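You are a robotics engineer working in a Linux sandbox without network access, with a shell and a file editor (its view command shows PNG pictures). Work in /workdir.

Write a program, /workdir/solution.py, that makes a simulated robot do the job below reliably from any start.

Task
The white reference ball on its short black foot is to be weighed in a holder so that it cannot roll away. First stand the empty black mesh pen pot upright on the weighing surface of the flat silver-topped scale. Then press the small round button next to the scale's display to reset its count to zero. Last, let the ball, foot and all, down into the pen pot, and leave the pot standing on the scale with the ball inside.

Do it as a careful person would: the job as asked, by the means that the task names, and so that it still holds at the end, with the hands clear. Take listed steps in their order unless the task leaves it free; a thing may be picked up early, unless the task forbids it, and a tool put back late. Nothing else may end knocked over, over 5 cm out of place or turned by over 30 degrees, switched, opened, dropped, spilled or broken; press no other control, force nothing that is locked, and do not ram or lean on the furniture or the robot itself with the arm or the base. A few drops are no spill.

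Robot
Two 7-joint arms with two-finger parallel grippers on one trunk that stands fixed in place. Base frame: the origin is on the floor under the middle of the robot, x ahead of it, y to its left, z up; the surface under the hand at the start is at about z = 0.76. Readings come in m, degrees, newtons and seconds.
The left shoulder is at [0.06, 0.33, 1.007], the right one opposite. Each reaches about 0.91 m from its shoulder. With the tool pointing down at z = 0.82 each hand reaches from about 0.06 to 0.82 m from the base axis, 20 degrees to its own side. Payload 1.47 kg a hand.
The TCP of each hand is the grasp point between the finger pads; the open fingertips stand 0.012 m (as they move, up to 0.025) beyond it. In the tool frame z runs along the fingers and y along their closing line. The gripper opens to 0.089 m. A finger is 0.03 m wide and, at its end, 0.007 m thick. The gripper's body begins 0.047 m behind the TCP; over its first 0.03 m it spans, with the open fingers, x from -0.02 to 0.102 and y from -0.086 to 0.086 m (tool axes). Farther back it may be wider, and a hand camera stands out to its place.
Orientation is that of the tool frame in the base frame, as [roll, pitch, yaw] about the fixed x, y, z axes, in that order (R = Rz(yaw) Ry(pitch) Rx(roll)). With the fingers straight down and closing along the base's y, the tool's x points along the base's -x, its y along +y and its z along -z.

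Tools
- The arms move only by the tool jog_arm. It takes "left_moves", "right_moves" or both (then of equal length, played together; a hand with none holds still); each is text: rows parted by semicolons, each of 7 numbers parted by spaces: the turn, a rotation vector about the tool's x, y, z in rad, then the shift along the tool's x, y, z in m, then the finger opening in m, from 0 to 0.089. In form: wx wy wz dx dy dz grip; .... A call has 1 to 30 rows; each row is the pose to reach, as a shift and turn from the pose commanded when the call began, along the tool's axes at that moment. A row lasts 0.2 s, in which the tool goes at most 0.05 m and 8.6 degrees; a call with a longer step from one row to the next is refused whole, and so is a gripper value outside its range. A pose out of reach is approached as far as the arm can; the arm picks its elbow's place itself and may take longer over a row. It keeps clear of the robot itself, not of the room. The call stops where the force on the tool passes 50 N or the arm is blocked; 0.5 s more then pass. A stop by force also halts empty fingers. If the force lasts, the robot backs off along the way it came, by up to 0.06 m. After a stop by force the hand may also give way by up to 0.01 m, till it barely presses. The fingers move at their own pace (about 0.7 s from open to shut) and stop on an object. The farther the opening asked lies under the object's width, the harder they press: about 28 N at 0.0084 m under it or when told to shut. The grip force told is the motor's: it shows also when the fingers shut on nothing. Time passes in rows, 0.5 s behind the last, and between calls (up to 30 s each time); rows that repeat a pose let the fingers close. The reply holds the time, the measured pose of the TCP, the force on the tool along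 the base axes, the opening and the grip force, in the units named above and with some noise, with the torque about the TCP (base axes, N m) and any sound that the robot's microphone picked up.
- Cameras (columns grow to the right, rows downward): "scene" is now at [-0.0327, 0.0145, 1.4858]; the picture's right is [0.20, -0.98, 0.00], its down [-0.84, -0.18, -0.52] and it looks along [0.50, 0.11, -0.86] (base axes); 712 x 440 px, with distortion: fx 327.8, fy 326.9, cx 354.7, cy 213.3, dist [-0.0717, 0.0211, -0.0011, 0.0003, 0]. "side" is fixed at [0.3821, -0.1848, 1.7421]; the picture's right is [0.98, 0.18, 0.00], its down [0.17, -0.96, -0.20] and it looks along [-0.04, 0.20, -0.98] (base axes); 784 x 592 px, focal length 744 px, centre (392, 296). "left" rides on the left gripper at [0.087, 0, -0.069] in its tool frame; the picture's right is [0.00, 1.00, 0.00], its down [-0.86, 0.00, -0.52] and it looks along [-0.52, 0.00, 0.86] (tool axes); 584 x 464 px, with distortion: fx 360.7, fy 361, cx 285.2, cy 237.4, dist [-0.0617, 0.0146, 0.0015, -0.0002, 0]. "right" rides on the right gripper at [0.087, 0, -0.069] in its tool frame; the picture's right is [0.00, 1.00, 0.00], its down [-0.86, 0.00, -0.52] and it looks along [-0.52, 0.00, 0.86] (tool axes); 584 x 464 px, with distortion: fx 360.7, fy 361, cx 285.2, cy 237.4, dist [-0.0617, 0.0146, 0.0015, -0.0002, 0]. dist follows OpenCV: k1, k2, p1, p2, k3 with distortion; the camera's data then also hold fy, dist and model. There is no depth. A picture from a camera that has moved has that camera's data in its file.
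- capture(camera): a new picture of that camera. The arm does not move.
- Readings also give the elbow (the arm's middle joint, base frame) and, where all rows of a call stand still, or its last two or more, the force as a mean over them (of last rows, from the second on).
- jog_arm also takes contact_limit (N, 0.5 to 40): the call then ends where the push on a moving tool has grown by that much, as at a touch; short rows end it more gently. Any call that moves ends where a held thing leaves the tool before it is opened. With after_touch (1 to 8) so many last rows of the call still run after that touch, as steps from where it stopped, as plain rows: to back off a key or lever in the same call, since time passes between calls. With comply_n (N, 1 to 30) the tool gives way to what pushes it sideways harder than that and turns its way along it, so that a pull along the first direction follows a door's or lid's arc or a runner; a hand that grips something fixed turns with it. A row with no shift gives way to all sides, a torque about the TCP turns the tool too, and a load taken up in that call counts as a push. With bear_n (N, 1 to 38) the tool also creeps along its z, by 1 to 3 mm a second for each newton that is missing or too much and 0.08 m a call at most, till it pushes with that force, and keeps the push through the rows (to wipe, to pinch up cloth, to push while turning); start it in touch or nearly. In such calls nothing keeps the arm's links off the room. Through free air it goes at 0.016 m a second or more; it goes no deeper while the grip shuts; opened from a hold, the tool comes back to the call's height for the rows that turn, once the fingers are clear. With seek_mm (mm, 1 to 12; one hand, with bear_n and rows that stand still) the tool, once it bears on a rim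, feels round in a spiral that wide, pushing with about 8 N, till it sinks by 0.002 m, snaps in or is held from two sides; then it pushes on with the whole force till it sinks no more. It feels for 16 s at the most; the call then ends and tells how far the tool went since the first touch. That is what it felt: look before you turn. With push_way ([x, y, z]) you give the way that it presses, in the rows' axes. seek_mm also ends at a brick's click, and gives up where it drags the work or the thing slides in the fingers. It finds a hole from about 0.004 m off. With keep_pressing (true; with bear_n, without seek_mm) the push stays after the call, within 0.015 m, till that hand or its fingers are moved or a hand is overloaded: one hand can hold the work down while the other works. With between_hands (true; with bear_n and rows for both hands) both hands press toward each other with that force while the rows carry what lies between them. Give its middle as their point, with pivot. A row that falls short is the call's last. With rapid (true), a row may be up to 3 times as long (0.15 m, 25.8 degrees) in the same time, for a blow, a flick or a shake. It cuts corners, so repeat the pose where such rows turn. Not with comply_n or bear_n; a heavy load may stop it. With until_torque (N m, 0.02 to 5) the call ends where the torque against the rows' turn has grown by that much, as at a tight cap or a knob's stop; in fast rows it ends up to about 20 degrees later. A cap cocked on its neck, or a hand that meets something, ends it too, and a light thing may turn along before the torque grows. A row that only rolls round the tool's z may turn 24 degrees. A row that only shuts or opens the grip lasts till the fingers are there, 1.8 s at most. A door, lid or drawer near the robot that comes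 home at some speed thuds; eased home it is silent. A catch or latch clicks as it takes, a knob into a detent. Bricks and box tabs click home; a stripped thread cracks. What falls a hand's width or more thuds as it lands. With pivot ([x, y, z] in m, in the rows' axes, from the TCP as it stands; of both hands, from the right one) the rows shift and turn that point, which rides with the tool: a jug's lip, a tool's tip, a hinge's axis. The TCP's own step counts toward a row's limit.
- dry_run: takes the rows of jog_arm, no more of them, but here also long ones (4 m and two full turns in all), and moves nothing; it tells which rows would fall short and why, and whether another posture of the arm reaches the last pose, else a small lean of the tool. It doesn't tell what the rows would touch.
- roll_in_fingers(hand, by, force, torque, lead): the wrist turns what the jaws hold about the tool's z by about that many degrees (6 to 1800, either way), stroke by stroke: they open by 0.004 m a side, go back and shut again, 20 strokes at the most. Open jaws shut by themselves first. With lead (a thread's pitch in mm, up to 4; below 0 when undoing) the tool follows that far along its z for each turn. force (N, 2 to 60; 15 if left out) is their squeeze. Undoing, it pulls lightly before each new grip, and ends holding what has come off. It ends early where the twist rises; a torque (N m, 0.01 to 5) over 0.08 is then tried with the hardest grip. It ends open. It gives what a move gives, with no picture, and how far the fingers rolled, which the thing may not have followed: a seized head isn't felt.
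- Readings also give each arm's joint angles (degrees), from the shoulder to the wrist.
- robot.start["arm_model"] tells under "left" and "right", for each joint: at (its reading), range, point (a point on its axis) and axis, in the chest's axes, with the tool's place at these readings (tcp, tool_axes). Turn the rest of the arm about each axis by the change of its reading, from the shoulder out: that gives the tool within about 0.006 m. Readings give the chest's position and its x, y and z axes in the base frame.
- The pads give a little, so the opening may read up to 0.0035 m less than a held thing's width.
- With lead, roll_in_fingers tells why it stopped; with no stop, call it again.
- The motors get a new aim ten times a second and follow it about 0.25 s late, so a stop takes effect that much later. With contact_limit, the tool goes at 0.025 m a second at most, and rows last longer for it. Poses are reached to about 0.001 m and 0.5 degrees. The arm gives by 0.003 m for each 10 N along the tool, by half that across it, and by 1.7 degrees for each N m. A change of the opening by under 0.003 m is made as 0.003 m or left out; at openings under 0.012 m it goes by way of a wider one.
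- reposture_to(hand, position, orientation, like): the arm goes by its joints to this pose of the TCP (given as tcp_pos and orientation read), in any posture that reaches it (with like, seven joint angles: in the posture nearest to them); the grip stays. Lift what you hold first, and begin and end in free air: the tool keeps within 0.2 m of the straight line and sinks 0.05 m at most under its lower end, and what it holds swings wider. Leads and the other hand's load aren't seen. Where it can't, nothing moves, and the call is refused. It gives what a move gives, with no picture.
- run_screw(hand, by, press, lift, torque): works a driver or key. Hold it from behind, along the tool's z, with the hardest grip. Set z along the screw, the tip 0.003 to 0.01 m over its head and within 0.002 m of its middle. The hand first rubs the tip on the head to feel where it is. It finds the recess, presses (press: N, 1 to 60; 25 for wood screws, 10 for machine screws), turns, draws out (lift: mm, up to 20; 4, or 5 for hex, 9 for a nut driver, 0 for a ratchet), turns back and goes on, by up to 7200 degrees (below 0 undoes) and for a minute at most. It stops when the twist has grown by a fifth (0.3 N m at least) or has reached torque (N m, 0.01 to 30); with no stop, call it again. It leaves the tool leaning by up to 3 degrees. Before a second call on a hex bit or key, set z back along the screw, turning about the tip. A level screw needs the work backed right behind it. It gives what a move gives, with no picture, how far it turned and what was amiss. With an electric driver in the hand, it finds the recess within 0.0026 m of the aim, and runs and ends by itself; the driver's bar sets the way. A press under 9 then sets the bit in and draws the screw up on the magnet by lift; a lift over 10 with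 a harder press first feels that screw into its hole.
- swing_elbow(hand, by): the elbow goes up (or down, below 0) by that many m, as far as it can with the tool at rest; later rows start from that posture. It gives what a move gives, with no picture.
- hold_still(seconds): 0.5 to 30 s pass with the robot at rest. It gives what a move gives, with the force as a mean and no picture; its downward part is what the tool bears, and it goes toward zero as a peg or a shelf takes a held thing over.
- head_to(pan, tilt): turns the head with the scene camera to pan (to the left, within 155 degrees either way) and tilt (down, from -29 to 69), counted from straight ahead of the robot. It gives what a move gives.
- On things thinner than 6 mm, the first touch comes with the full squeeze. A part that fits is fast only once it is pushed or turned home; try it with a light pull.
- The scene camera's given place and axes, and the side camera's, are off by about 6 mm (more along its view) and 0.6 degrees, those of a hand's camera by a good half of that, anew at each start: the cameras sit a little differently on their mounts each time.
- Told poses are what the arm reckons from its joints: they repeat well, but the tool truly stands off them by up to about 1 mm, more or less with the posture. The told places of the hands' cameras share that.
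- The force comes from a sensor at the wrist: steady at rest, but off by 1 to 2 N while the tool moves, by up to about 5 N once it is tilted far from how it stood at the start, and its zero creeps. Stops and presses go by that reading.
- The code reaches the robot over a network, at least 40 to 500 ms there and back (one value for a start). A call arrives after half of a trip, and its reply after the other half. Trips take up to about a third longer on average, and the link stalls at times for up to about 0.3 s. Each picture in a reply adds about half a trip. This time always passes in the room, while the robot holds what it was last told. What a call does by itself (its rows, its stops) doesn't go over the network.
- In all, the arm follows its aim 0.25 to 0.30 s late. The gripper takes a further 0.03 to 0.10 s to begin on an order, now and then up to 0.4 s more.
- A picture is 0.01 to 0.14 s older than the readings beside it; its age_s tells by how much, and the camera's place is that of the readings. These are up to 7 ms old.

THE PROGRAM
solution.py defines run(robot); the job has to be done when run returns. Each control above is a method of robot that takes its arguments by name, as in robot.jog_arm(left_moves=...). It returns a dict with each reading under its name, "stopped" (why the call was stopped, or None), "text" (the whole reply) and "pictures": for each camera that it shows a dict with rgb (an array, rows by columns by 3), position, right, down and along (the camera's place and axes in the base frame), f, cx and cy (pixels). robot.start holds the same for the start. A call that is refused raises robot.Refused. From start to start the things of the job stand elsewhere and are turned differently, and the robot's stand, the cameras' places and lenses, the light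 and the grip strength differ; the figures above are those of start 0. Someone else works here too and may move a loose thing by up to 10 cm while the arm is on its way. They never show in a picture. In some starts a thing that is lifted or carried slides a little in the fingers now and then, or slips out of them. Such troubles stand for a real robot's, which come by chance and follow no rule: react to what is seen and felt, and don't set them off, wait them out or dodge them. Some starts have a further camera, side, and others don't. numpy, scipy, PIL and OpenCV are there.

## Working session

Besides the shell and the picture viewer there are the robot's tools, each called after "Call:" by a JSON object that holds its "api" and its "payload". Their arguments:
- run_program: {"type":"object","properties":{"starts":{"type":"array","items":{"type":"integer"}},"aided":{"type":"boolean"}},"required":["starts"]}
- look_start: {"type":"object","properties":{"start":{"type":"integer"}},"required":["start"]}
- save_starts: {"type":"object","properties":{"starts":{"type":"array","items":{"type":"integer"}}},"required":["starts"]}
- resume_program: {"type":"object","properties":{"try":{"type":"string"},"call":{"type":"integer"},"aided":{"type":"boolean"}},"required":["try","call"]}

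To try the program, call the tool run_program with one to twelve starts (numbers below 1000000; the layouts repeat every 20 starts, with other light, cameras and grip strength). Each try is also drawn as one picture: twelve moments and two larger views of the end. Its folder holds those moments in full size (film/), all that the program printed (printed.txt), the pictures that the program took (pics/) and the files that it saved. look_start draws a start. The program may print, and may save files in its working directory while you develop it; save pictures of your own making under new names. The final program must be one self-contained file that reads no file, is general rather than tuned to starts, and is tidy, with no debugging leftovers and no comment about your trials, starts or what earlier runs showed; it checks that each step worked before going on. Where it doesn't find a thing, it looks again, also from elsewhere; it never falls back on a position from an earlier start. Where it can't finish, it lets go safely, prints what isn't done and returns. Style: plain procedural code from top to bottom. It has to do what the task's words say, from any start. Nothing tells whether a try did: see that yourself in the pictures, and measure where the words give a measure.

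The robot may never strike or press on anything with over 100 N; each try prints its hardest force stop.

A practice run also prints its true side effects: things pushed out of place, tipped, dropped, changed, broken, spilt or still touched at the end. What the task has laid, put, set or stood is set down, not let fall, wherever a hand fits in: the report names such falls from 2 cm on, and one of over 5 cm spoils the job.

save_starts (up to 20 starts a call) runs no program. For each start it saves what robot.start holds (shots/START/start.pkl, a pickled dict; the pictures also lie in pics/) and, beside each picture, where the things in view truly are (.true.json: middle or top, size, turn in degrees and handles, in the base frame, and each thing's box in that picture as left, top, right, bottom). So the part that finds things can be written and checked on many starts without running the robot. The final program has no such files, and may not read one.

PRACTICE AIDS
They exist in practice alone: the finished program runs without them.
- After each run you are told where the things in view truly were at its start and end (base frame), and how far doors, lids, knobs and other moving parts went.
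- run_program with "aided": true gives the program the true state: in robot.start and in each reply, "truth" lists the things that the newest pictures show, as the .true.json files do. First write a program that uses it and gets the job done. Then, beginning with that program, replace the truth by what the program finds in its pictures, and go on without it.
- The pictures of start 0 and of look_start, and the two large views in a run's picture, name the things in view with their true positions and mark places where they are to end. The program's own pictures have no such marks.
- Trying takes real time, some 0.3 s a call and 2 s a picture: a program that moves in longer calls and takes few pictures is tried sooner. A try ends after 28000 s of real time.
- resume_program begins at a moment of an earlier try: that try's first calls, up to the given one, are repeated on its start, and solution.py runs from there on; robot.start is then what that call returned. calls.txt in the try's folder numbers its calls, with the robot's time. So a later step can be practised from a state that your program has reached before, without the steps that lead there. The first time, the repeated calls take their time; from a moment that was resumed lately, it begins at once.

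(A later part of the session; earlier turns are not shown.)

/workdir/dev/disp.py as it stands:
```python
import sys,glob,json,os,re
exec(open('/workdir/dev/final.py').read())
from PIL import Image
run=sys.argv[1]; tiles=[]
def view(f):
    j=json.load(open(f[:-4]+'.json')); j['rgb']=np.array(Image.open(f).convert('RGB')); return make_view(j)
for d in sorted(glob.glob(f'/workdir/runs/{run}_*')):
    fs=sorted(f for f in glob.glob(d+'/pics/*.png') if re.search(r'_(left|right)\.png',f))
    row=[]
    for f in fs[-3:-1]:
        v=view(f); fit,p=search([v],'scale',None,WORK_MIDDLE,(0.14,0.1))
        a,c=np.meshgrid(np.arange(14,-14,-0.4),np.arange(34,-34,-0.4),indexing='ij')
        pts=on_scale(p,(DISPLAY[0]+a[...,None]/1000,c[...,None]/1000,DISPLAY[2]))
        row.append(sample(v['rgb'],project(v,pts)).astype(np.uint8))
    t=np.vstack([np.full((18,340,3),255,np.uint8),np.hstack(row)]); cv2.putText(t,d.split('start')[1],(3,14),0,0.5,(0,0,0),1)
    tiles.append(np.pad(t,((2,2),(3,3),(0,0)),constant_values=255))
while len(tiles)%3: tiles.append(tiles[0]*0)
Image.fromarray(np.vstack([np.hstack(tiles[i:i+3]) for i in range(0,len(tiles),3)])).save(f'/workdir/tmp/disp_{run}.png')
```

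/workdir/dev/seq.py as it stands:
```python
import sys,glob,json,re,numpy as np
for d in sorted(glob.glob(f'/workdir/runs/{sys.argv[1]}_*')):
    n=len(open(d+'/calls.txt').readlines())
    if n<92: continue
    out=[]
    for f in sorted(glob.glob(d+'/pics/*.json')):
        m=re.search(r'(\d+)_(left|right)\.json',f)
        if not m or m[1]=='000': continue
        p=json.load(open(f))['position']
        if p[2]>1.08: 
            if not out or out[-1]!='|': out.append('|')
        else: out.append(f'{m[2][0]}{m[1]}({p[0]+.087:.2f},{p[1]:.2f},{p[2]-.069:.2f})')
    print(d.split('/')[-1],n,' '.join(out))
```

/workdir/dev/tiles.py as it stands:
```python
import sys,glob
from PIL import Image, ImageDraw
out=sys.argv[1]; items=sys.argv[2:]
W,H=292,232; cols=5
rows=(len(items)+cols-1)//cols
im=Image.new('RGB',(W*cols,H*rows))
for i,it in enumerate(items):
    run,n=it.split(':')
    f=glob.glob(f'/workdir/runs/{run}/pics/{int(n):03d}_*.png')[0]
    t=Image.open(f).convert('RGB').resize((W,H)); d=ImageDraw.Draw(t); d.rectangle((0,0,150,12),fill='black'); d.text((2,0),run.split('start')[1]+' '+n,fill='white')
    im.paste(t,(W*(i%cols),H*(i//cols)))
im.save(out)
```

View /workdir/tmp/t9903.png

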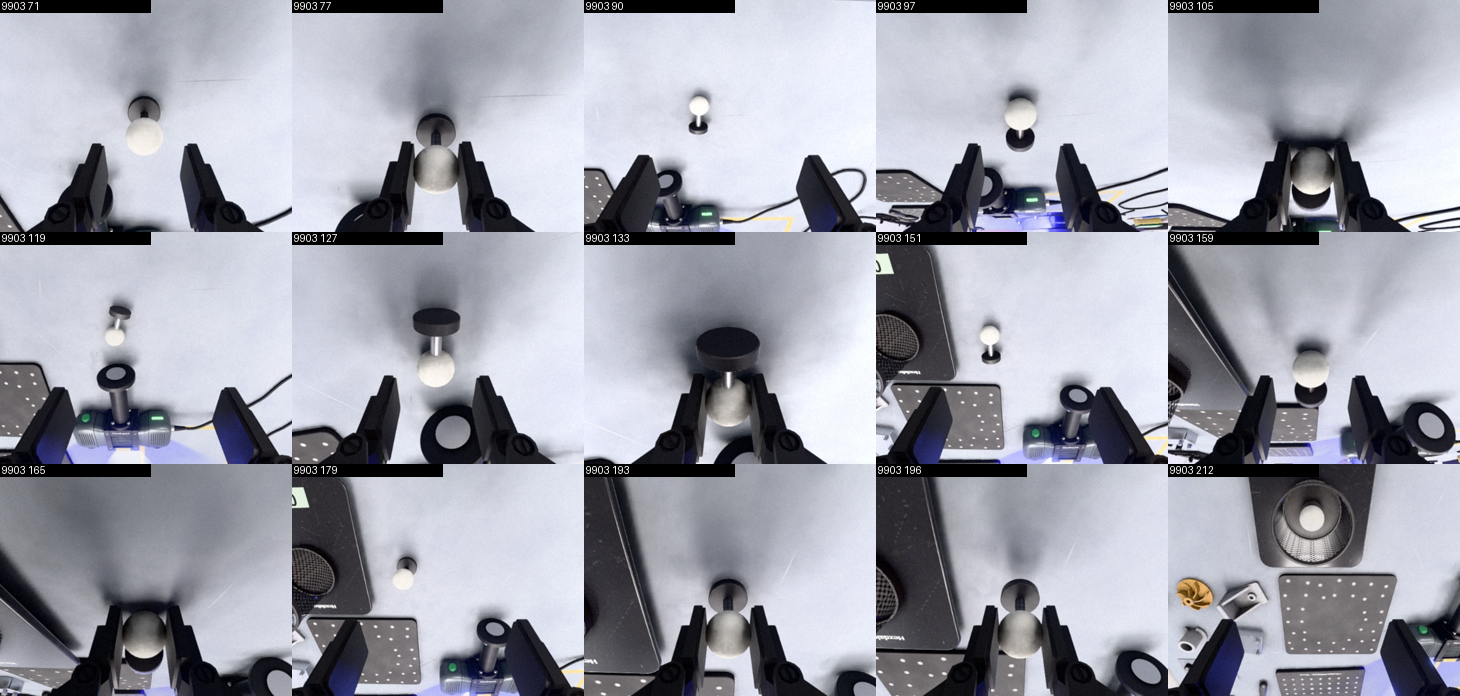

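View /workdir/tmp/tpots.png

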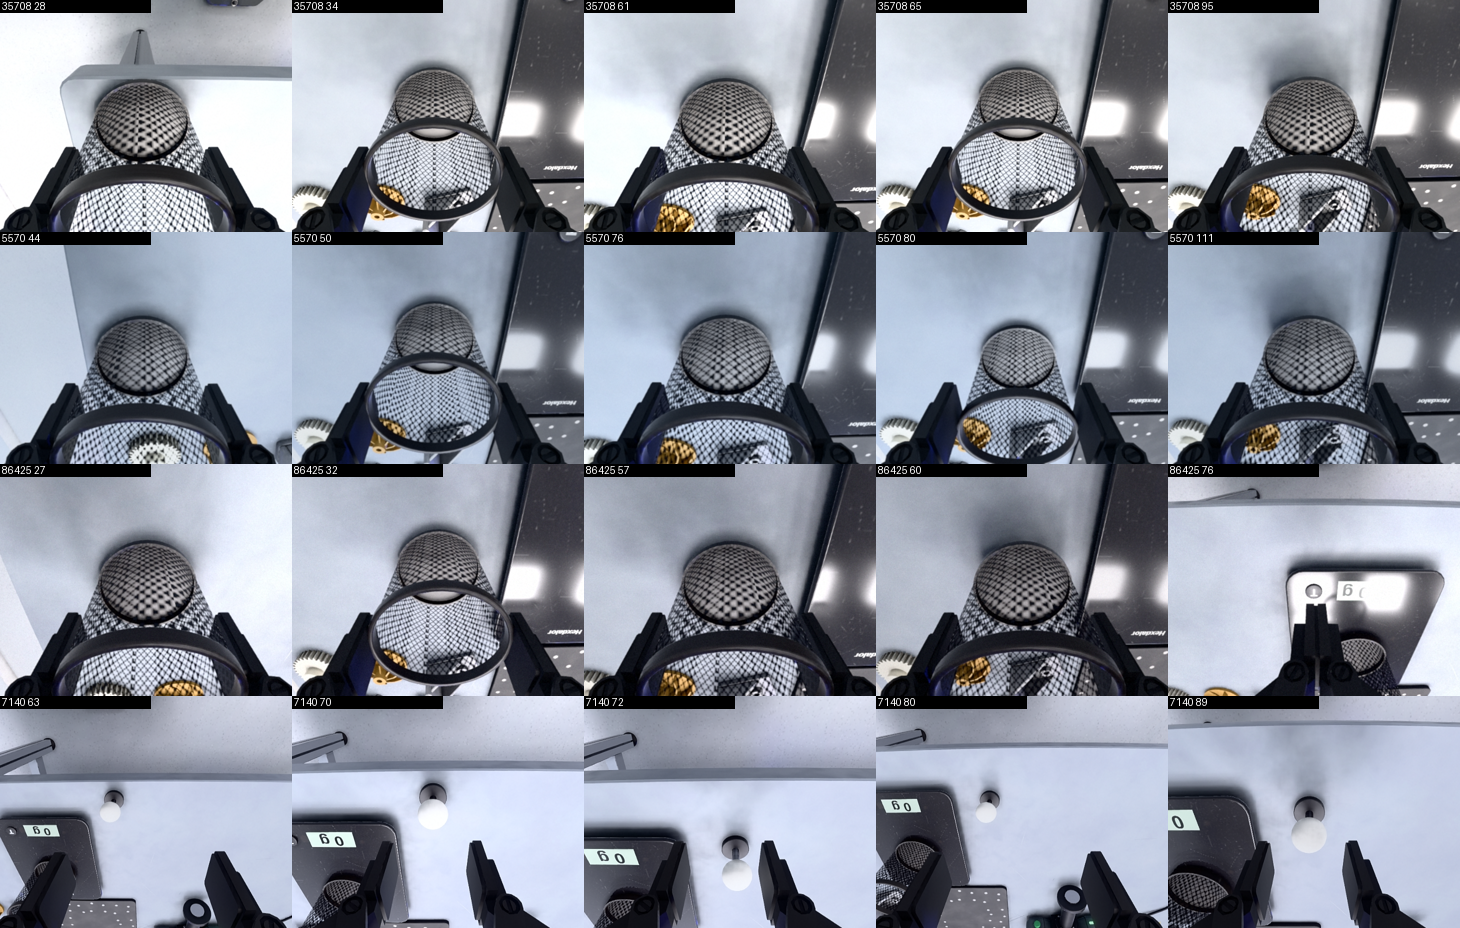

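```bash
cd /workdir && for s in 20132 61773 408854 7795 150016 33357 729638 82219 555100 12343 97708 264209; do echo -n "$s layout $((s%20)) used: "; ls -d runs/*_start$s shots/$s 2>/dev/null | wc -l; done
```

```text
20132 layout 12 used: 0
61773 layout 13 used: 0
408854 layout 14 used: 0
7795 layout 15 used: 0
150016 layout 16 used: 0
33357 layout 17 used: 0
729638 layout 18 used: 0
82219 layout 19 used: 0
555100 layout 0 used: 0
12343 layout 3 used: 0
97708 layout 8 used: 0
264209 layout 9 used: 0
```

Call:
{"api": "run_program", "payload": {"starts": [20132,61773,408854,7795,150016,33357,729638,82219,555100,12343,97708,264209], "aided": false}}

```text
start 20132: the program ran to its end; ended at 157 s after 85 calls; force stops 0; side effects: none; picture: runs/034_start20132/film.png
truly, at the start (base frame, m): pen pot middle [0.57, -0.342, 0.809], turned -164.0 degrees; bench scale pan top [0.588, 0.0, 0.778], turned -90.0 degrees; bench scale tare button middle [0.484, -0.055, 0.779], slid to -0.0 (shut 0.0, open 0.002); reference sphere middle [0.539, 0.29, 0.789], turned 109.0 degrees; bench scale middle [0.57, 0.0, 0.769], turned -90.0 degrees
truly, at the end (base frame, m): pen pot middle [0.584, 0.002, 0.827], turned -164.0 degrees; bench scale pan top [0.588, 0.0, 0.778], turned -90.0 degrees; bench scale tare button middle [0.484, -0.055, 0.779], slid to -0.0 (shut 0.0, open 0.002); reference sphere middle [0.585, 0.001, 0.811], turned 106.0 degrees; bench scale middle [0.57, 0.0, 0.769], turned -90.0 degrees
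truly, parts that move: bench scale tare button slides from 0 (shut) to 2 (open) mm: -0 at the start, -0 to 1.4 on the way, -0 at the end; scan button slides from 0 (shut) to 3 (open) mm: -0 at the start, -0 to -0 on the way, -0 at the end
Done: the pot stands on the zeroed scale with the ball inside.

start 61773: the program ran to its end; ended at 130 s after 84 calls; force stops 0; side effects: none; picture: runs/034_start61773/film.png
truly, at the start (base frame, m): pen pot middle [0.584, -0.208, 0.809], turned -78.0 degrees; bench scale pan top [0.588, -0.05, 0.778], turned -90.0 degrees; bench scale tare button middle [0.484, -0.105, 0.779], slid to -0.0 (shut 0.0, open 0.002); reference sphere middle [0.497, 0.159, 0.789], turned -121.0 degrees; bench scale middle [0.57, -0.05, 0.769], turned -90.0 degrees
truly, at the end (base frame, m): pen pot middle [0.588, -0.055, 0.827], turned -77.0 degrees; bench scale pan top [0.588, -0.05, 0.778], turned -90.0 degrees; bench scale tare button middle [0.484, -0.105, 0.779], slid to -0.0 (shut 0.0, open 0.002); reference sphere middle [0.59, -0.057, 0.811], turned -123.0 degrees; bench scale middle [0.57, -0.05, 0.769], turned -90.0 degrees
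truly, parts that move: bench scale tare button slides from 0 (shut) to 2 (open) mm: -0 at the start, -0 to 1.5 on the way, -0 at the end; scan button slides from 0 (shut) to 3 (open) mm: -0 at the start, -0 to -0 on the way, -0 at the end
Done: the pot stands on the zeroed scale with the ball inside.

start 408854: the program ran to its end; ended at 146 s after 105 calls; force stops 0; side effects: none; picture: runs/034_start408854/film.png
truly, at the start (base frame, m): pen pot middle [0.414, -0.241, 0.809], turned -64.0 degrees; bench scale pan top [0.538, 0.0, 0.778], turned -90.0 degrees; bench scale tare button middle [0.434, -0.055, 0.779], slid to -0.0 (shut 0.0, open 0.002); reference sphere middle [0.376, 0.167, 0.789], turned -56.0 degrees; bench scale middle [0.52, 0.0, 0.769], turned -90.0 degrees
truly, at the end (base frame, m): pen pot middle [0.539, -0.003, 0.827], turned -66.0 degrees; bench scale pan top [0.538, 0.0, 0.778], turned -90.0 degrees; bench scale tare button middle [0.434, -0.055, 0.779], slid to -0.0 (shut 0.0, open 0.002); reference sphere middle [0.541, -0.001, 0.811], turned -59.0 degrees; bench scale middle [0.52, 0.0, 0.769], turned -90.0 degrees
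truly, parts that move: bench scale tare button slides from 0 (shut) to 2 (open) mm: -0 at the start, -0 to 1.5 on the way, -0 at the end; scan button slides from 0 (shut) to 3 (open) mm: -0 at the start, -0 to -0 on the way, -0 at the end
Done: the pot stands on the zeroed scale with the ball inside.

start 7795: the program ran to its end; ended at 412 s after 230 calls; force stops 0; side effects: none; picture: runs/034_start7795/film.png
truly, at the start (base frame, m): pen pot middle [0.472, -0.355, 0.809], turned 59.0 degrees; bench scale pan top [0.538, -0.05, 0.778], turned -90.0 degrees; bench scale tare button middle [0.434, -0.105, 0.779], slid to -0.0 (shut 0.0, open 0.002); reference sphere middle [0.562, 0.193, 0.789], turned 42.0 degrees; bench scale middle [0.52, -0.05, 0.769], turned -90.0 degrees
truly, at the end (base frame, m): pen pot middle [0.538, -0.047, 0.827], turned 64.0 degrees; bench scale pan top [0.538, -0.05, 0.778], turned -90.0 degrees; bench scale tare button middle [0.434, -0.105, 0.779], slid to -0.0 (shut 0.0, open 0.002); reference sphere middle [0.537, -0.045, 0.811], turned -168.0 degrees; bench scale middle [0.52, -0.05, 0.769], turned -90.0 degrees
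truly, parts that move: bench scale tare button slides from 0 (shut) to 2 (open) mm: -0 at the start, -0 to 1.4 on the way, -0 at the end; scan button slides from 0 (shut) to 3 (open) mm: -0 at the start, -0 to -0 on the way, -0 at the end
Done: the pot stands on the zeroed scale with the ball inside.

start 150016: the program ran to its end; ended at 214 s after 135 calls; force stops 0; side effects: none; picture: runs/034_start150016/film.png
truly, at the start (base frame, m): pen pot middle [0.59, -0.33, 0.809], turned 126.0 degrees; bench scale pan top [0.588, -0.05, 0.778], turned -90.0 degrees; bench scale tare button middle [0.484, -0.105, 0.779], slid to -0.0 (shut 0.0, open 0.002); reference sphere middle [0.506, 0.079, 0.789], turned -38.0 degrees; bench scale middle [0.57, -0.05, 0.769], turned -90.0 degrees
truly, at the end (base frame, m): pen pot middle [0.581, -0.048, 0.827], turned 136.0 degrees; bench scale pan top [0.588, -0.049, 0.778], turned -90.0 degrees; bench scale tare button middle [0.484, -0.105, 0.779], slid to -0.0 (shut 0.0, open 0.002); reference sphere middle [0.582, -0.047, 0.811], turned -32.0 degrees; bench scale middle [0.57, -0.049, 0.769], turned -90.0 degrees
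truly, parts that move: bench scale tare button slides from 0 (shut) to 2 (open) mm: -0 at the start, -0 to 1.5 on the way, -0 at the end; scan button slides from 0 (shut) to 3 (open) mm: -0 at the start, -0 to -0 on the way, -0 at the end
Done: the pot stands on the zeroed scale with the ball inside.

start 33357: the program ran to its end; ended at 148 s after 95 calls; force stops 0; side effects: none; picture: runs/034_start33357/film.png
truly, at the start (base frame, m): pen pot middle [0.432, -0.157, 0.809], turned -44.0 degrees; bench scale pan top [0.488, 0.0, 0.778], turned -90.0 degrees; bench scale tare button middle [0.384, -0.055, 0.779], slid to -0.0 (shut 0.0, open 0.002); reference sphere middle [0.433, 0.27, 0.789], turned 39.0 degrees; bench scale middle [0.47, 0.0, 0.769], turned -90.0 degrees
truly, at the end (base frame, m): pen pot middle [0.485, 0.005, 0.827], turned -45.0 degrees; bench scale pan top [0.488, 0.0, 0.778], turned -90.0 degrees; bench scale tare button middle [0.384, -0.055, 0.779], slid to -0.0 (shut 0.0, open 0.002); reference sphere middle [0.485, 0.004, 0.811], turned 35.0 degrees; bench scale middle [0.47, 0.0, 0.769], turned -90.0 degrees; broken bronze impeller middle [0.645, -0.23, 0.774], turned -90.0 degrees; cast bracket middle [0.65, -0.125, 0.785], turned -70.0 degrees
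truly, parts that move: bench scale tare button slides from 0 (shut) to 2 (open) mm: -0 at the start, -0 to 1.5 on the way, -0 at the end; scan button slides from 0 (shut) to 3 (open) mm: -0 at the start, -0 to -0 on the way, -0 at the end
Done: the pot stands on the zeroed scale with the ball inside.

start 729638: the program ran to its end; ended at 141 s after 96 calls; force stops 0; side effects: none; picture: runs/034_start729638/film.png
truly, at the start (base frame, m): pen pot middle [0.443, -0.165, 0.809], turned 168.0 degrees; bench scale pan top [0.588, 0.05, 0.778], turned -90.0 degrees; bench scale tare button middle [0.484, -0.005, 0.779], slid to -0.0 (shut 0.0, open 0.002); reference sphere middle [0.544, 0.195, 0.789], turned 88.0 degrees; bench scale middle [0.57, 0.05, 0.769], turned -90.0 degrees
truly, at the end (base frame, m): pen pot middle [0.589, 0.048, 0.827], turned 168.0 degrees; bench scale pan top [0.588, 0.05, 0.778], turned -90.0 degrees; bench scale tare button middle [0.484, -0.005, 0.779], slid to -0.0 (shut 0.0, open 0.002); reference sphere middle [0.59, 0.049, 0.811], turned 88.0 degrees; bench scale middle [0.57, 0.05, 0.769], turned -90.0 degrees
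truly, parts that move: bench scale tare button slides from 0 (shut) to 2 (open) mm: -0 at the start, -0 to 1.4 on the way, -0 at the end; scan button slides from 0 (shut) to 3 (open) mm: -0 at the start, -0 to -0 on the way, -0 at the end
Done: the pot stands on the zeroed scale with the ball inside.

start 82219: the program ran to its end; ended at 123 s after 84 calls; force stops 0; side effects: none; picture: runs/034_start82219/film.png
truly, at the start (base frame, m): pen pot middle [0.488, -0.272, 0.809], turned -115.0 degrees; bench scale pan top [0.538, 0.05, 0.778], turned -90.0 degrees; bench scale tare button middle [0.434, -0.005, 0.779], slid to -0.0 (shut 0.0, open 0.002); reference sphere middle [0.603, 0.174, 0.789], turned 27.0 degrees; bench scale middle [0.52, 0.05, 0.769], turned -90.0 degrees; broken bronze impeller middle [0.695, -0.18, 0.774], turned -90.0 degrees; nylon gear middle [0.7, -0.28, 0.773], turned -90.0 degrees
truly, at the end (base frame, m): pen pot middle [0.538, 0.051, 0.827], turned -115.0 degrees; bench scale pan top [0.538, 0.05, 0.778], turned -90.0 degrees; bench scale tare button middle [0.434, -0.005, 0.779], slid to -0.0 (shut 0.0, open 0.002); reference sphere middle [0.538, 0.047, 0.811], turned 30.0 degrees; bench scale middle [0.52, 0.05, 0.769], turned -90.0 degrees
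truly, parts that move: bench scale tare button slides from 0 (shut) to 2 (open) mm: -0 at the start, -0 to 1.5 on the way, -0 at the end; scan button slides from 0 (shut) to 3 (open) mm: -0 at the start, -0 to -0 on the way, -0 at the end
Done: the pot stands on the zeroed scale with the ball inside.

start 555100: the program ran to its end; ended at 133 s after 86 calls; force stops 0; side effects: none; picture: runs/034_start555100/film.png
truly, at the start (base frame, m): pen pot middle [0.507, -0.192, 0.809], turned -132.0 degrees; bench scale pan top [0.538, 0.0, 0.778], turned -90.0 degrees; bench scale tare button middle [0.434, -0.055, 0.779], slid to -0.0 (shut 0.0, open 0.002); reference sphere middle [0.382, 0.131, 0.789], turned -138.0 degrees; bench scale middle [0.52, 0.0, 0.769], turned -90.0 degrees
truly, at the end (base frame, m): pen pot middle [0.539, -0.003, 0.827], turned -132.0 degrees; bench scale pan top [0.538, 0.0, 0.778], turned -90.0 degrees; bench scale tare button middle [0.434, -0.055, 0.779], slid to -0.0 (shut 0.0, open 0.002); reference sphere middle [0.539, -0.003, 0.811], turned -139.0 degrees; bench scale middle [0.52, 0.0, 0.769], turned -90.0 degrees
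truly, parts that move: bench scale tare button slides from 0 (shut) to 2 (open) mm: -0 at the start, -0 to 1.4 on the way, -0 at the end; scan button slides from 0 (shut) to 3 (open) mm: -0 at the start, -0 to -0 on the way, -0 at the end
Done: the pot stands on the zeroed scale with the ball inside.

start 12343: the program ran to its end; ended at 132 s after 87 calls; force stops 0; side effects: none; picture: runs/034_start12343/film.png
truly, at the start (base frame, m): pen pot middle [0.404, -0.389, 0.809], turned 132.0 degrees; bench scale pan top [0.538, -0.05, 0.778], turned -90.0 degrees; bench scale tare button middle [0.434, -0.105, 0.779], slid to -0.0 (shut 0.0, open 0.002); reference sphere middle [0.553, 0.321, 0.789], turned 37.0 degrees; bench scale middle [0.52, -0.05, 0.769], turned -90.0 degrees
truly, at the end (base frame, m): pen pot middle [0.537, -0.046, 0.827], turned 132.0 degrees; bench scale pan top [0.538, -0.05, 0.778], turned -90.0 degrees; bench scale tare button middle [0.434, -0.105, 0.779], slid to -0.0 (shut 0.0, open 0.002); reference sphere middle [0.535, -0.048, 0.811], turned 33.0 degrees; bench scale middle [0.52, -0.05, 0.769], turned -90.0 degrees
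truly, parts that move: bench scale tare button slides from 0 (shut) to 2 (open) mm: -0 at the start, -0 to 1.5 on the way, -0 at the end; scan button slides from 0 (shut) to 3 (open) mm: -0 at the start, -0 to -0 on the way, -0 at the end
Done: the pot stands on the zeroed scale with the ball inside.

start 97708: the program ran to its end; ended at 142 s after 97 calls; force stops 0; side effects: none; picture: runs/034_start97708/film.png
truly, at the start (base frame, m): pen pot middle [0.342, -0.381, 0.809], turned -133.0 degrees; bench scale pan top [0.488, -0.05, 0.778], turned -90.0 degrees; bench scale tare button middle [0.384, -0.105, 0.779], slid to -0.0 (shut 0.0, open 0.002); reference sphere middle [0.383, 0.102, 0.789], turned -61.0 degrees; bench scale middle [0.47, -0.05, 0.769], turned -90.0 degrees; nylon gear middle [0.65, -0.38, 0.773], turned -90.0 degrees; broken bronze impeller middle [0.645, -0.28, 0.774], turned -90.0 degrees
truly, at the end (base frame, m): pen pot middle [0.487, -0.056, 0.827], turned -132.0 degrees; bench scale pan top [0.488, -0.05, 0.778], turned -90.0 degrees; bench scale tare button middle [0.384, -0.105, 0.779], slid to -0.0 (shut 0.0, open 0.002); reference sphere middle [0.487, -0.055, 0.811], turned -57.0 degrees; bench scale middle [0.47, -0.05, 0.769], turned -90.0 degrees; cast bracket middle [0.65, -0.175, 0.785], turned -70.0 degrees; broken bronze impeller middle [0.645, -0.28, 0.774], turned -90.0 degrees
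truly, parts that move: bench scale tare button slides from 0 (shut) to 2 (open) mm: -0 at the start, -0 to 1.5 on the way, -0 at the end; scan button slides from 0 (shut) to 3 (open) mm: -0 at the start, -0 to -0 on the way, -0 at the end
Done: the pot stands on the zeroed scale with the ball inside.

start 264209: the program ran to its end; ended at 137 s after 95 calls; force stops 0; side effects: none; picture: runs/034_start264209/film.png
truly, at the start (base frame, m): pen pot middle [0.463, -0.272, 0.809], turned -91.0 degrees; bench scale pan top [0.488, 0.0, 0.778], turned -90.0 degrees; bench scale tare button middle [0.384, -0.055, 0.779], slid to -0.0 (shut 0.0, open 0.002); reference sphere middle [0.322, 0.168, 0.789], turned -100.0 degrees; bench scale middle [0.47, 0.0, 0.769], turned -90.0 degrees
truly, at the end (base frame, m): pen pot middle [0.487, -0.003, 0.827], turned -96.0 degrees; bench scale pan top [0.488, 0.0, 0.778], turned -90.0 degrees; bench scale tare button middle [0.384, -0.055, 0.779], slid to -0.0 (shut 0.0, open 0.002); reference sphere middle [0.485, -0.008, 0.811], turned -102.0 degrees; bench scale middle [0.47, 0.0, 0.769], turned -90.0 degrees; broken bronze impeller middle [0.645, -0.23, 0.774], turned -90.0 degrees; cast bracket middle [0.65, -0.125, 0.785], turned -70.0 degrees
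truly, parts that move: bench scale tare button slides from 0 (shut) to 2 (open) mm: -0 at the start, -0 to 1.4 on the way, -0 at the end; scan button slides from 0 (shut) to 3 (open) mm: -0 at the start, -0 to -0 on the way, -0 at the end
Done: the pot stands on the zeroed scale with the ball inside.
```

```bash
cd /workdir && python dev/disp.py 034; python dev/seq.py 034; md5sum solution.py runs/034_start7795/solution.py
```

```text
034_start150016 135 | r013(0.55,-0.37,0.96) r015(0.55,-0.28,0.96) r020(0.59,-0.33,0.92) r022(0.59,-0.33,0.89) r027(0.59,-0.33,0.83) r033(0.59,-0.20,0.86) | r046(0.54,-0.24,0.96) r048(0.54,-0.15,0.96) r053(0.58,-0.20,0.92) r055(0.58,-0.20,0.89) r060(0.59,-0.20,0.83) r063(0.59,-0.20,0.86) | r079(0.54,-0.24,0.96) r081(0.54,-0.15,0.96) r086(0.58,-0.20,0.92) r088(0.58,-0.20,0.89) r093(0.59,-0.20,0.83) r096(0.59,-0.20,0.86) | r112(0.46,-0.10,0.87) l119(0.49,0.12,0.98) | l125(0.46,0.13,0.96) l127(0.46,0.03,0.96) l131(0.50,0.08,0.88) l133(0.50,0.08,0.86) l138(0.50,0.08,0.82) l142(0.59,0.10,0.85) l146(0.58,-0.05,0.95) | l158(0.62,-0.05,0.99)
034_start264209 95 | r013(0.42,-0.32,0.96) r015(0.42,-0.23,0.96) r019(0.46,-0.27,0.92) | r027(0.34,-0.26,0.96) r029(0.34,-0.17,0.96) r033(0.38,-0.21,0.92) r036(0.38,-0.21,0.89) r041(0.38,-0.21,0.83) r045(0.49,-0.15,0.86) | r062(0.36,-0.06,0.87) l069(0.39,0.17,0.98) | l076(0.28,0.21,0.96) l078(0.28,0.12,0.96) l083(0.32,0.17,0.89) l085(0.32,0.17,0.86) l090(0.32,0.17,0.82) l095(0.49,0.15,0.85) l099(0.48,-0.00,0.95) | l111(0.52,-0.00,0.99)
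034_start33357 95 | r012(0.39,-0.20,0.96) r014(0.39,-0.11,0.96) r019(0.43,-0.16,0.92) | r026(0.35,-0.27,0.96) r028(0.35,-0.18,0.96) r033(0.39,-0.22,0.92) r035(0.39,-0.22,0.89) r040(0.39,-0.22,0.83) r045(0.49,-0.15,0.86) | r063(0.37,-0.05,0.87) l071(0.38,0.17,0.98) | l077(0.39,0.32,0.96) l079(0.39,0.23,0.96) l084(0.43,0.27,0.89) l086(0.43,0.27,0.86) l092(0.43,0.27,0.82) l096(0.49,0.15,0.85) l100(0.48,0.01,0.95) | l114(0.53,0.01,0.99)
034_start408854 105 | r013(0.37,-0.29,0.96) r015(0.37,-0.20,0.96) r020(0.41,-0.24,0.92) r022(0.41,-0.24,0.89) r027(0.41,-0.24,0.83) r031(0.54,-0.15,0.86) | r043(0.49,-0.20,0.96) r045(0.49,-0.10,0.96) r049(0.54,-0.15,0.92) r052(0.54,-0.15,0.89) r057(0.54,-0.15,0.83) r060(0.54,-0.15,0.86) | r076(0.41,-0.06,0.87) l084(0.43,0.17,0.98) | l090(0.33,0.21,0.96) l092(0.33,0.12,0.96) l096(0.37,0.17,0.89) l099(0.37,0.17,0.86) l103(0.37,0.17,0.82) l108(0.54,0.15,0.85) l111(0.54,-0.00,0.96) | l123(0.58,-0.00,0.99)
034_start729638 96 | r013(0.40,-0.21,0.96) r015(0.40,-0.12,0.96) r019(0.44,-0.17,0.92) | r027(0.49,-0.22,0.96) r029(0.49,-0.13,0.96) r034(0.53,-0.18,0.92) r036(0.53,-0.18,0.89) r041(0.53,-0.18,0.83) r045(0.59,-0.10,0.86) | r063(0.46,-0.01,0.87) l072(0.48,0.22,0.98) | l078(0.50,0.24,0.96) l080(0.50,0.15,0.96) l084(0.54,0.19,0.89) l087(0.54,0.19,0.86) l091(0.54,0.19,0.82) l096(0.59,0.20,0.85) l099(0.59,0.05,0.95) | l113(0.63,0.05,0.99)
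034_start7795 230 | r013(0.43,-0.40,0.96) r015(0.43,-0.31,0.96) r020(0.47,-0.36,0.92) | r027(0.50,-0.34,0.96) r029(0.50,-0.25,0.96) r034(0.54,-0.30,0.92) r036(0.54,-0.30,0.89) r041(0.54,-0.30,0.83) r047(0.54,-0.20,0.86) | r065(0.41,-0.11,0.87) l073(0.43,0.12,0.98) | l079(0.52,0.24,0.96) l081(0.52,0.15,0.96) l086(0.56,0.19,0.89) l088(0.56,0.19,0.86) l093(0.56,0.19,0.82) | l105(0.53,0.18,0.96) l107(0.53,0.09,0.96) | l118(0.57,0.18,0.96) l120(0.57,0.09,0.96) l125(0.66,0.05,0.85) l127(0.66,0.05,0.82) l131(0.66,0.05,0.79) | l148(0.49,0.13,0.96) l150(0.49,0.04,0.96) l154(0.49,0.08,0.81) l156(0.50,0.09,0.79) l161(0.51,0.09,0.75) | l176(0.49,0.14,0.96) l178(0.49,0.05,0.96) l182(0.54,0.10,0.88) l184(0.54,0.10,0.86) l188(0.54,0.10,0.82) | l200(0.45,0.18,0.96) l202(0.45,0.09,0.96) l209(0.46,0.20,0.82) l211(0.47,0.19,0.79) l215(0.48,0.19,0.75) | l231(0.49,0.14,0.96) l233(0.49,0.05,0.96) l237(0.54,0.10,0.89) l239(0.54,0.10,0.86) l243(0.54,0.10,0.82) l246(0.54,0.10,0.85) l249(0.54,-0.05,0.96) | l261(0.57,-0.05,0.99)
034_start97708 97 | r013(0.30,-0.43,0.96) r015(0.30,-0.34,0.96) r019(0.34,-0.38,0.92) r022(0.34,-0.38,0.89) r027(0.34,-0.38,0.83) r031(0.49,-0.20,0.86) | r048(0.37,-0.11,0.87) l055(0.38,0.12,0.98) | l062(0.34,0.14,0.96) l064(0.34,0.05,0.96) l068(0.38,0.10,0.89) l071(0.39,0.10,0.85) | l078(0.40,0.11,0.96) l080(0.40,0.02,0.96) l084(0.44,0.06,0.89) l087(0.44,0.06,0.85) l091(0.44,0.06,0.82) l096(0.49,0.10,0.85) l099(0.49,-0.06,0.95) | l113(0.53,-0.06,0.99)
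0ba88e1f6ef02a284f845c5f2cceab34  solution.py
0ba88e1f6ef02a284f845c5f2cceab34  runs/034_start7795/solution.py
```

View /workdir/tmp/disp_034.png

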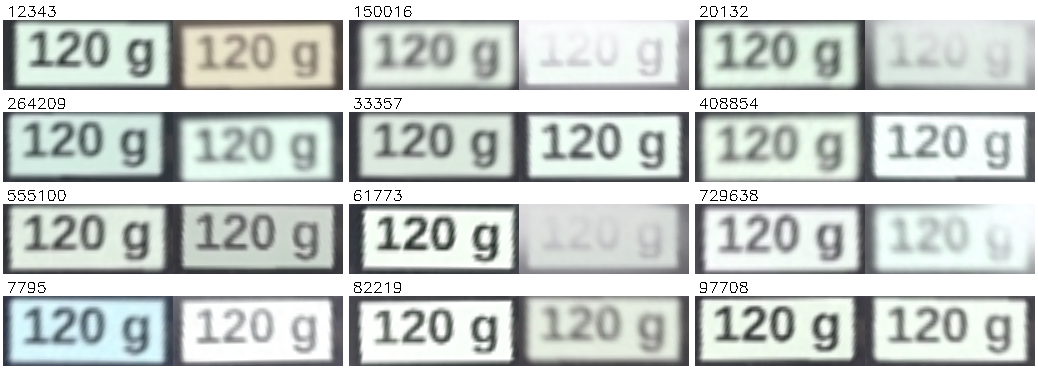

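View /workdir/runs/034_start7795/film.png

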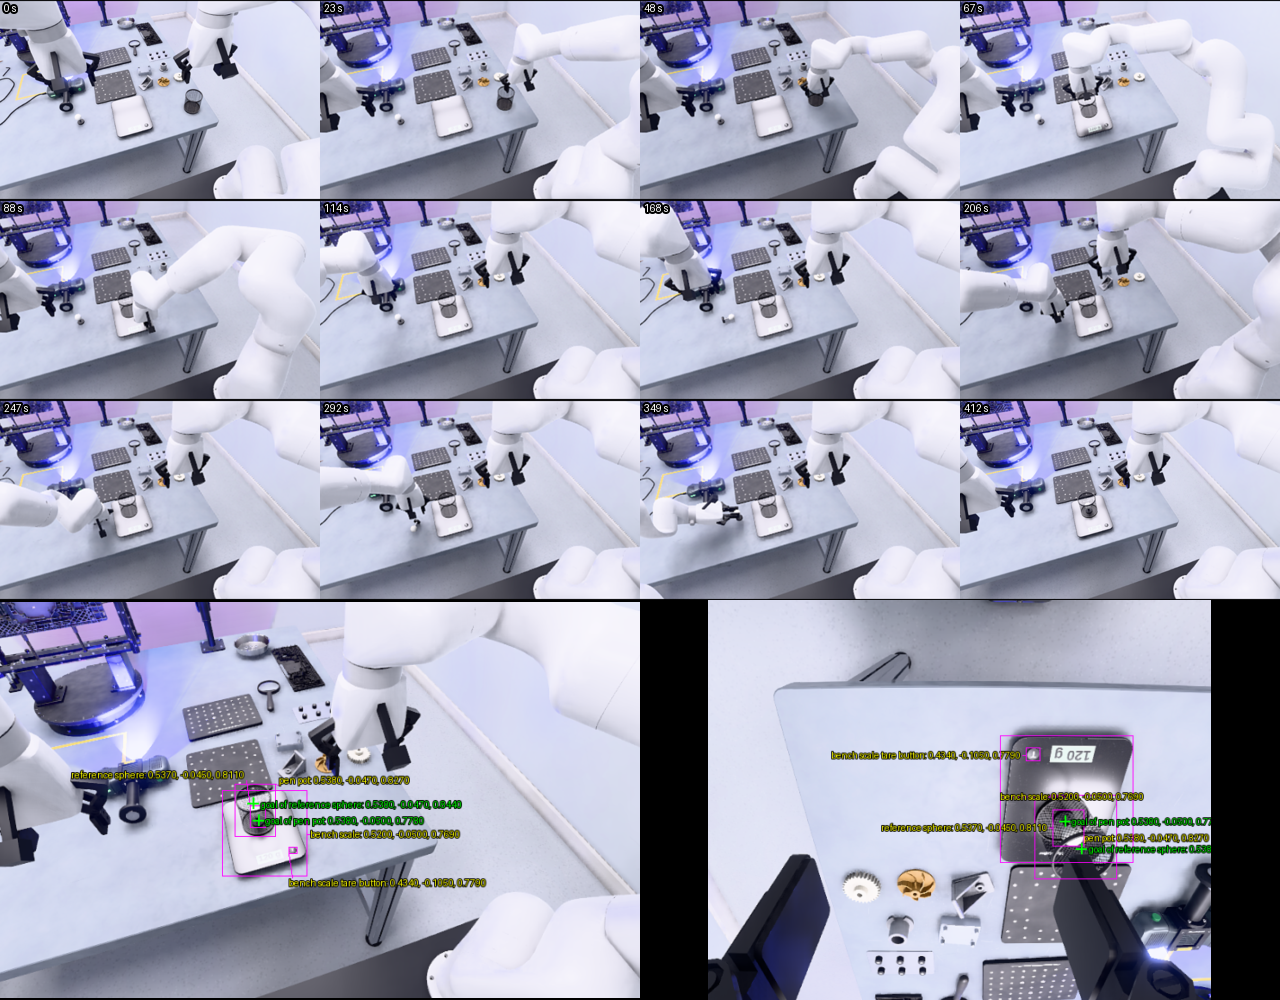

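```bash
cd /workdir && python dev/tiles.py tmp/t034.png $(for n in 93 105 131 176 188 200 215 231 246 261; do echo 034_start7795:$n; done) $(for n in 27 33 60 63 96; do echo 034_start150016:$n; done) 034_start408854:27 034_start408854:31 034_start408854:60 034_start97708:68 034_start97708:71 034_start264209:19 034_start33357:19 034_start729638:19 034_start7795:20 033_start5570:21
```

```text
(no output)
```

View /workdir/tmp/t034.png

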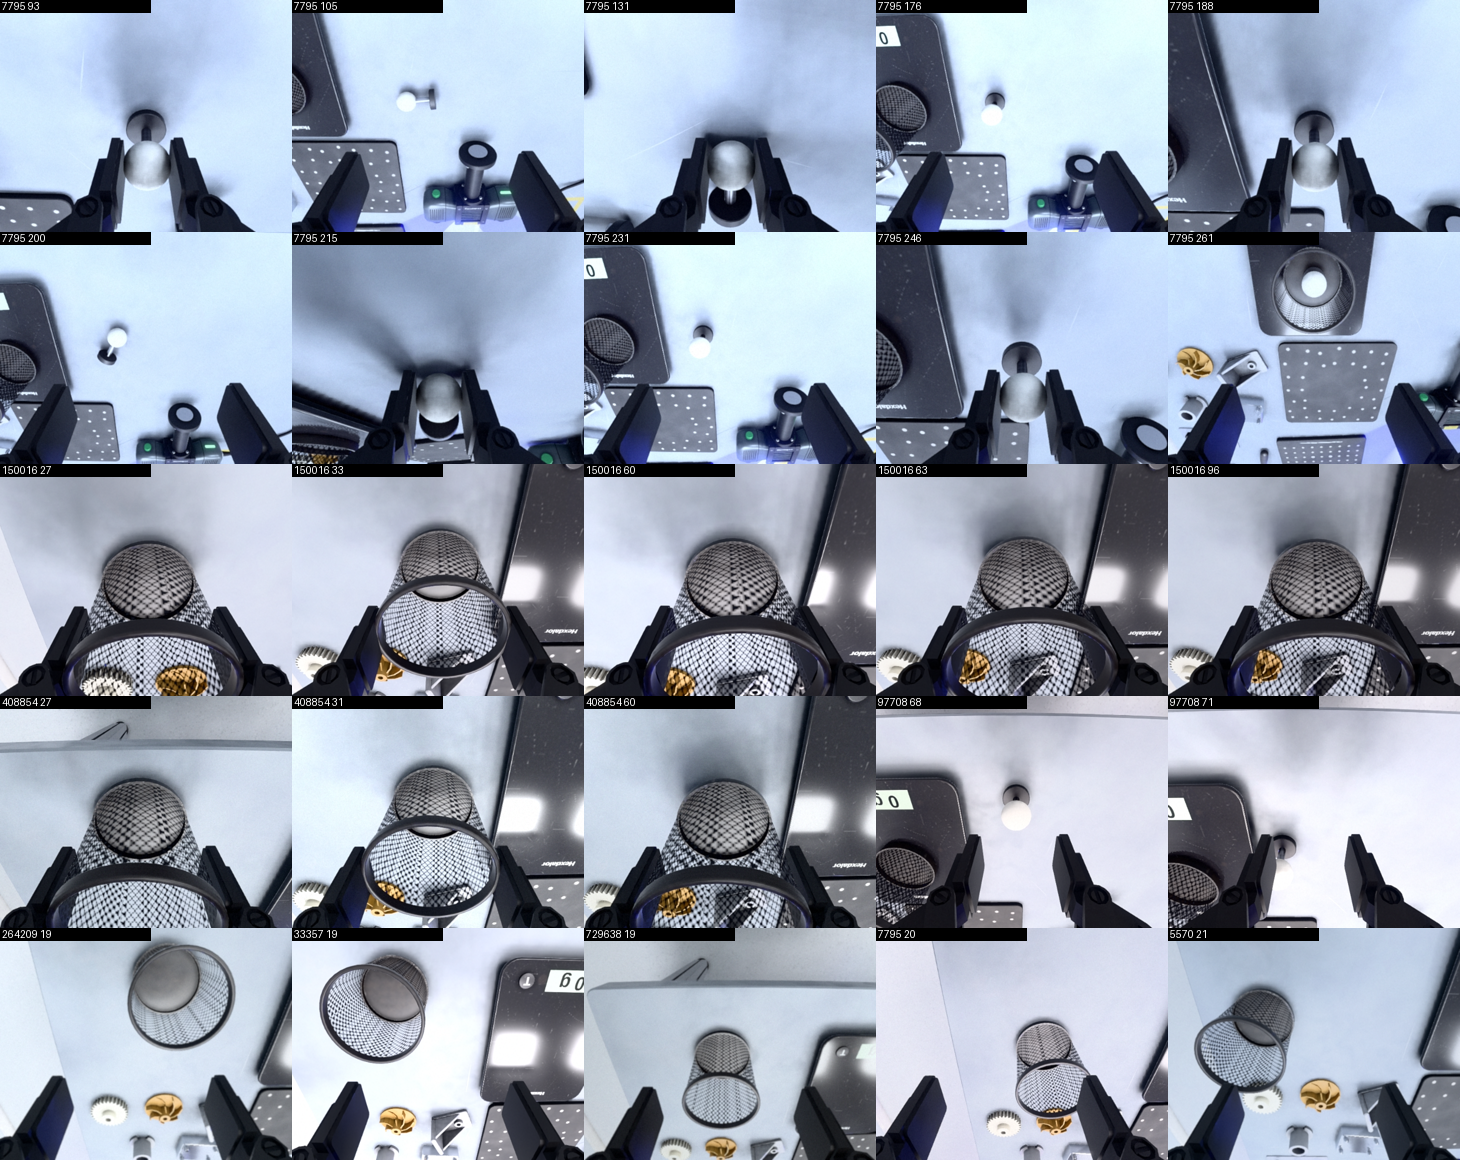

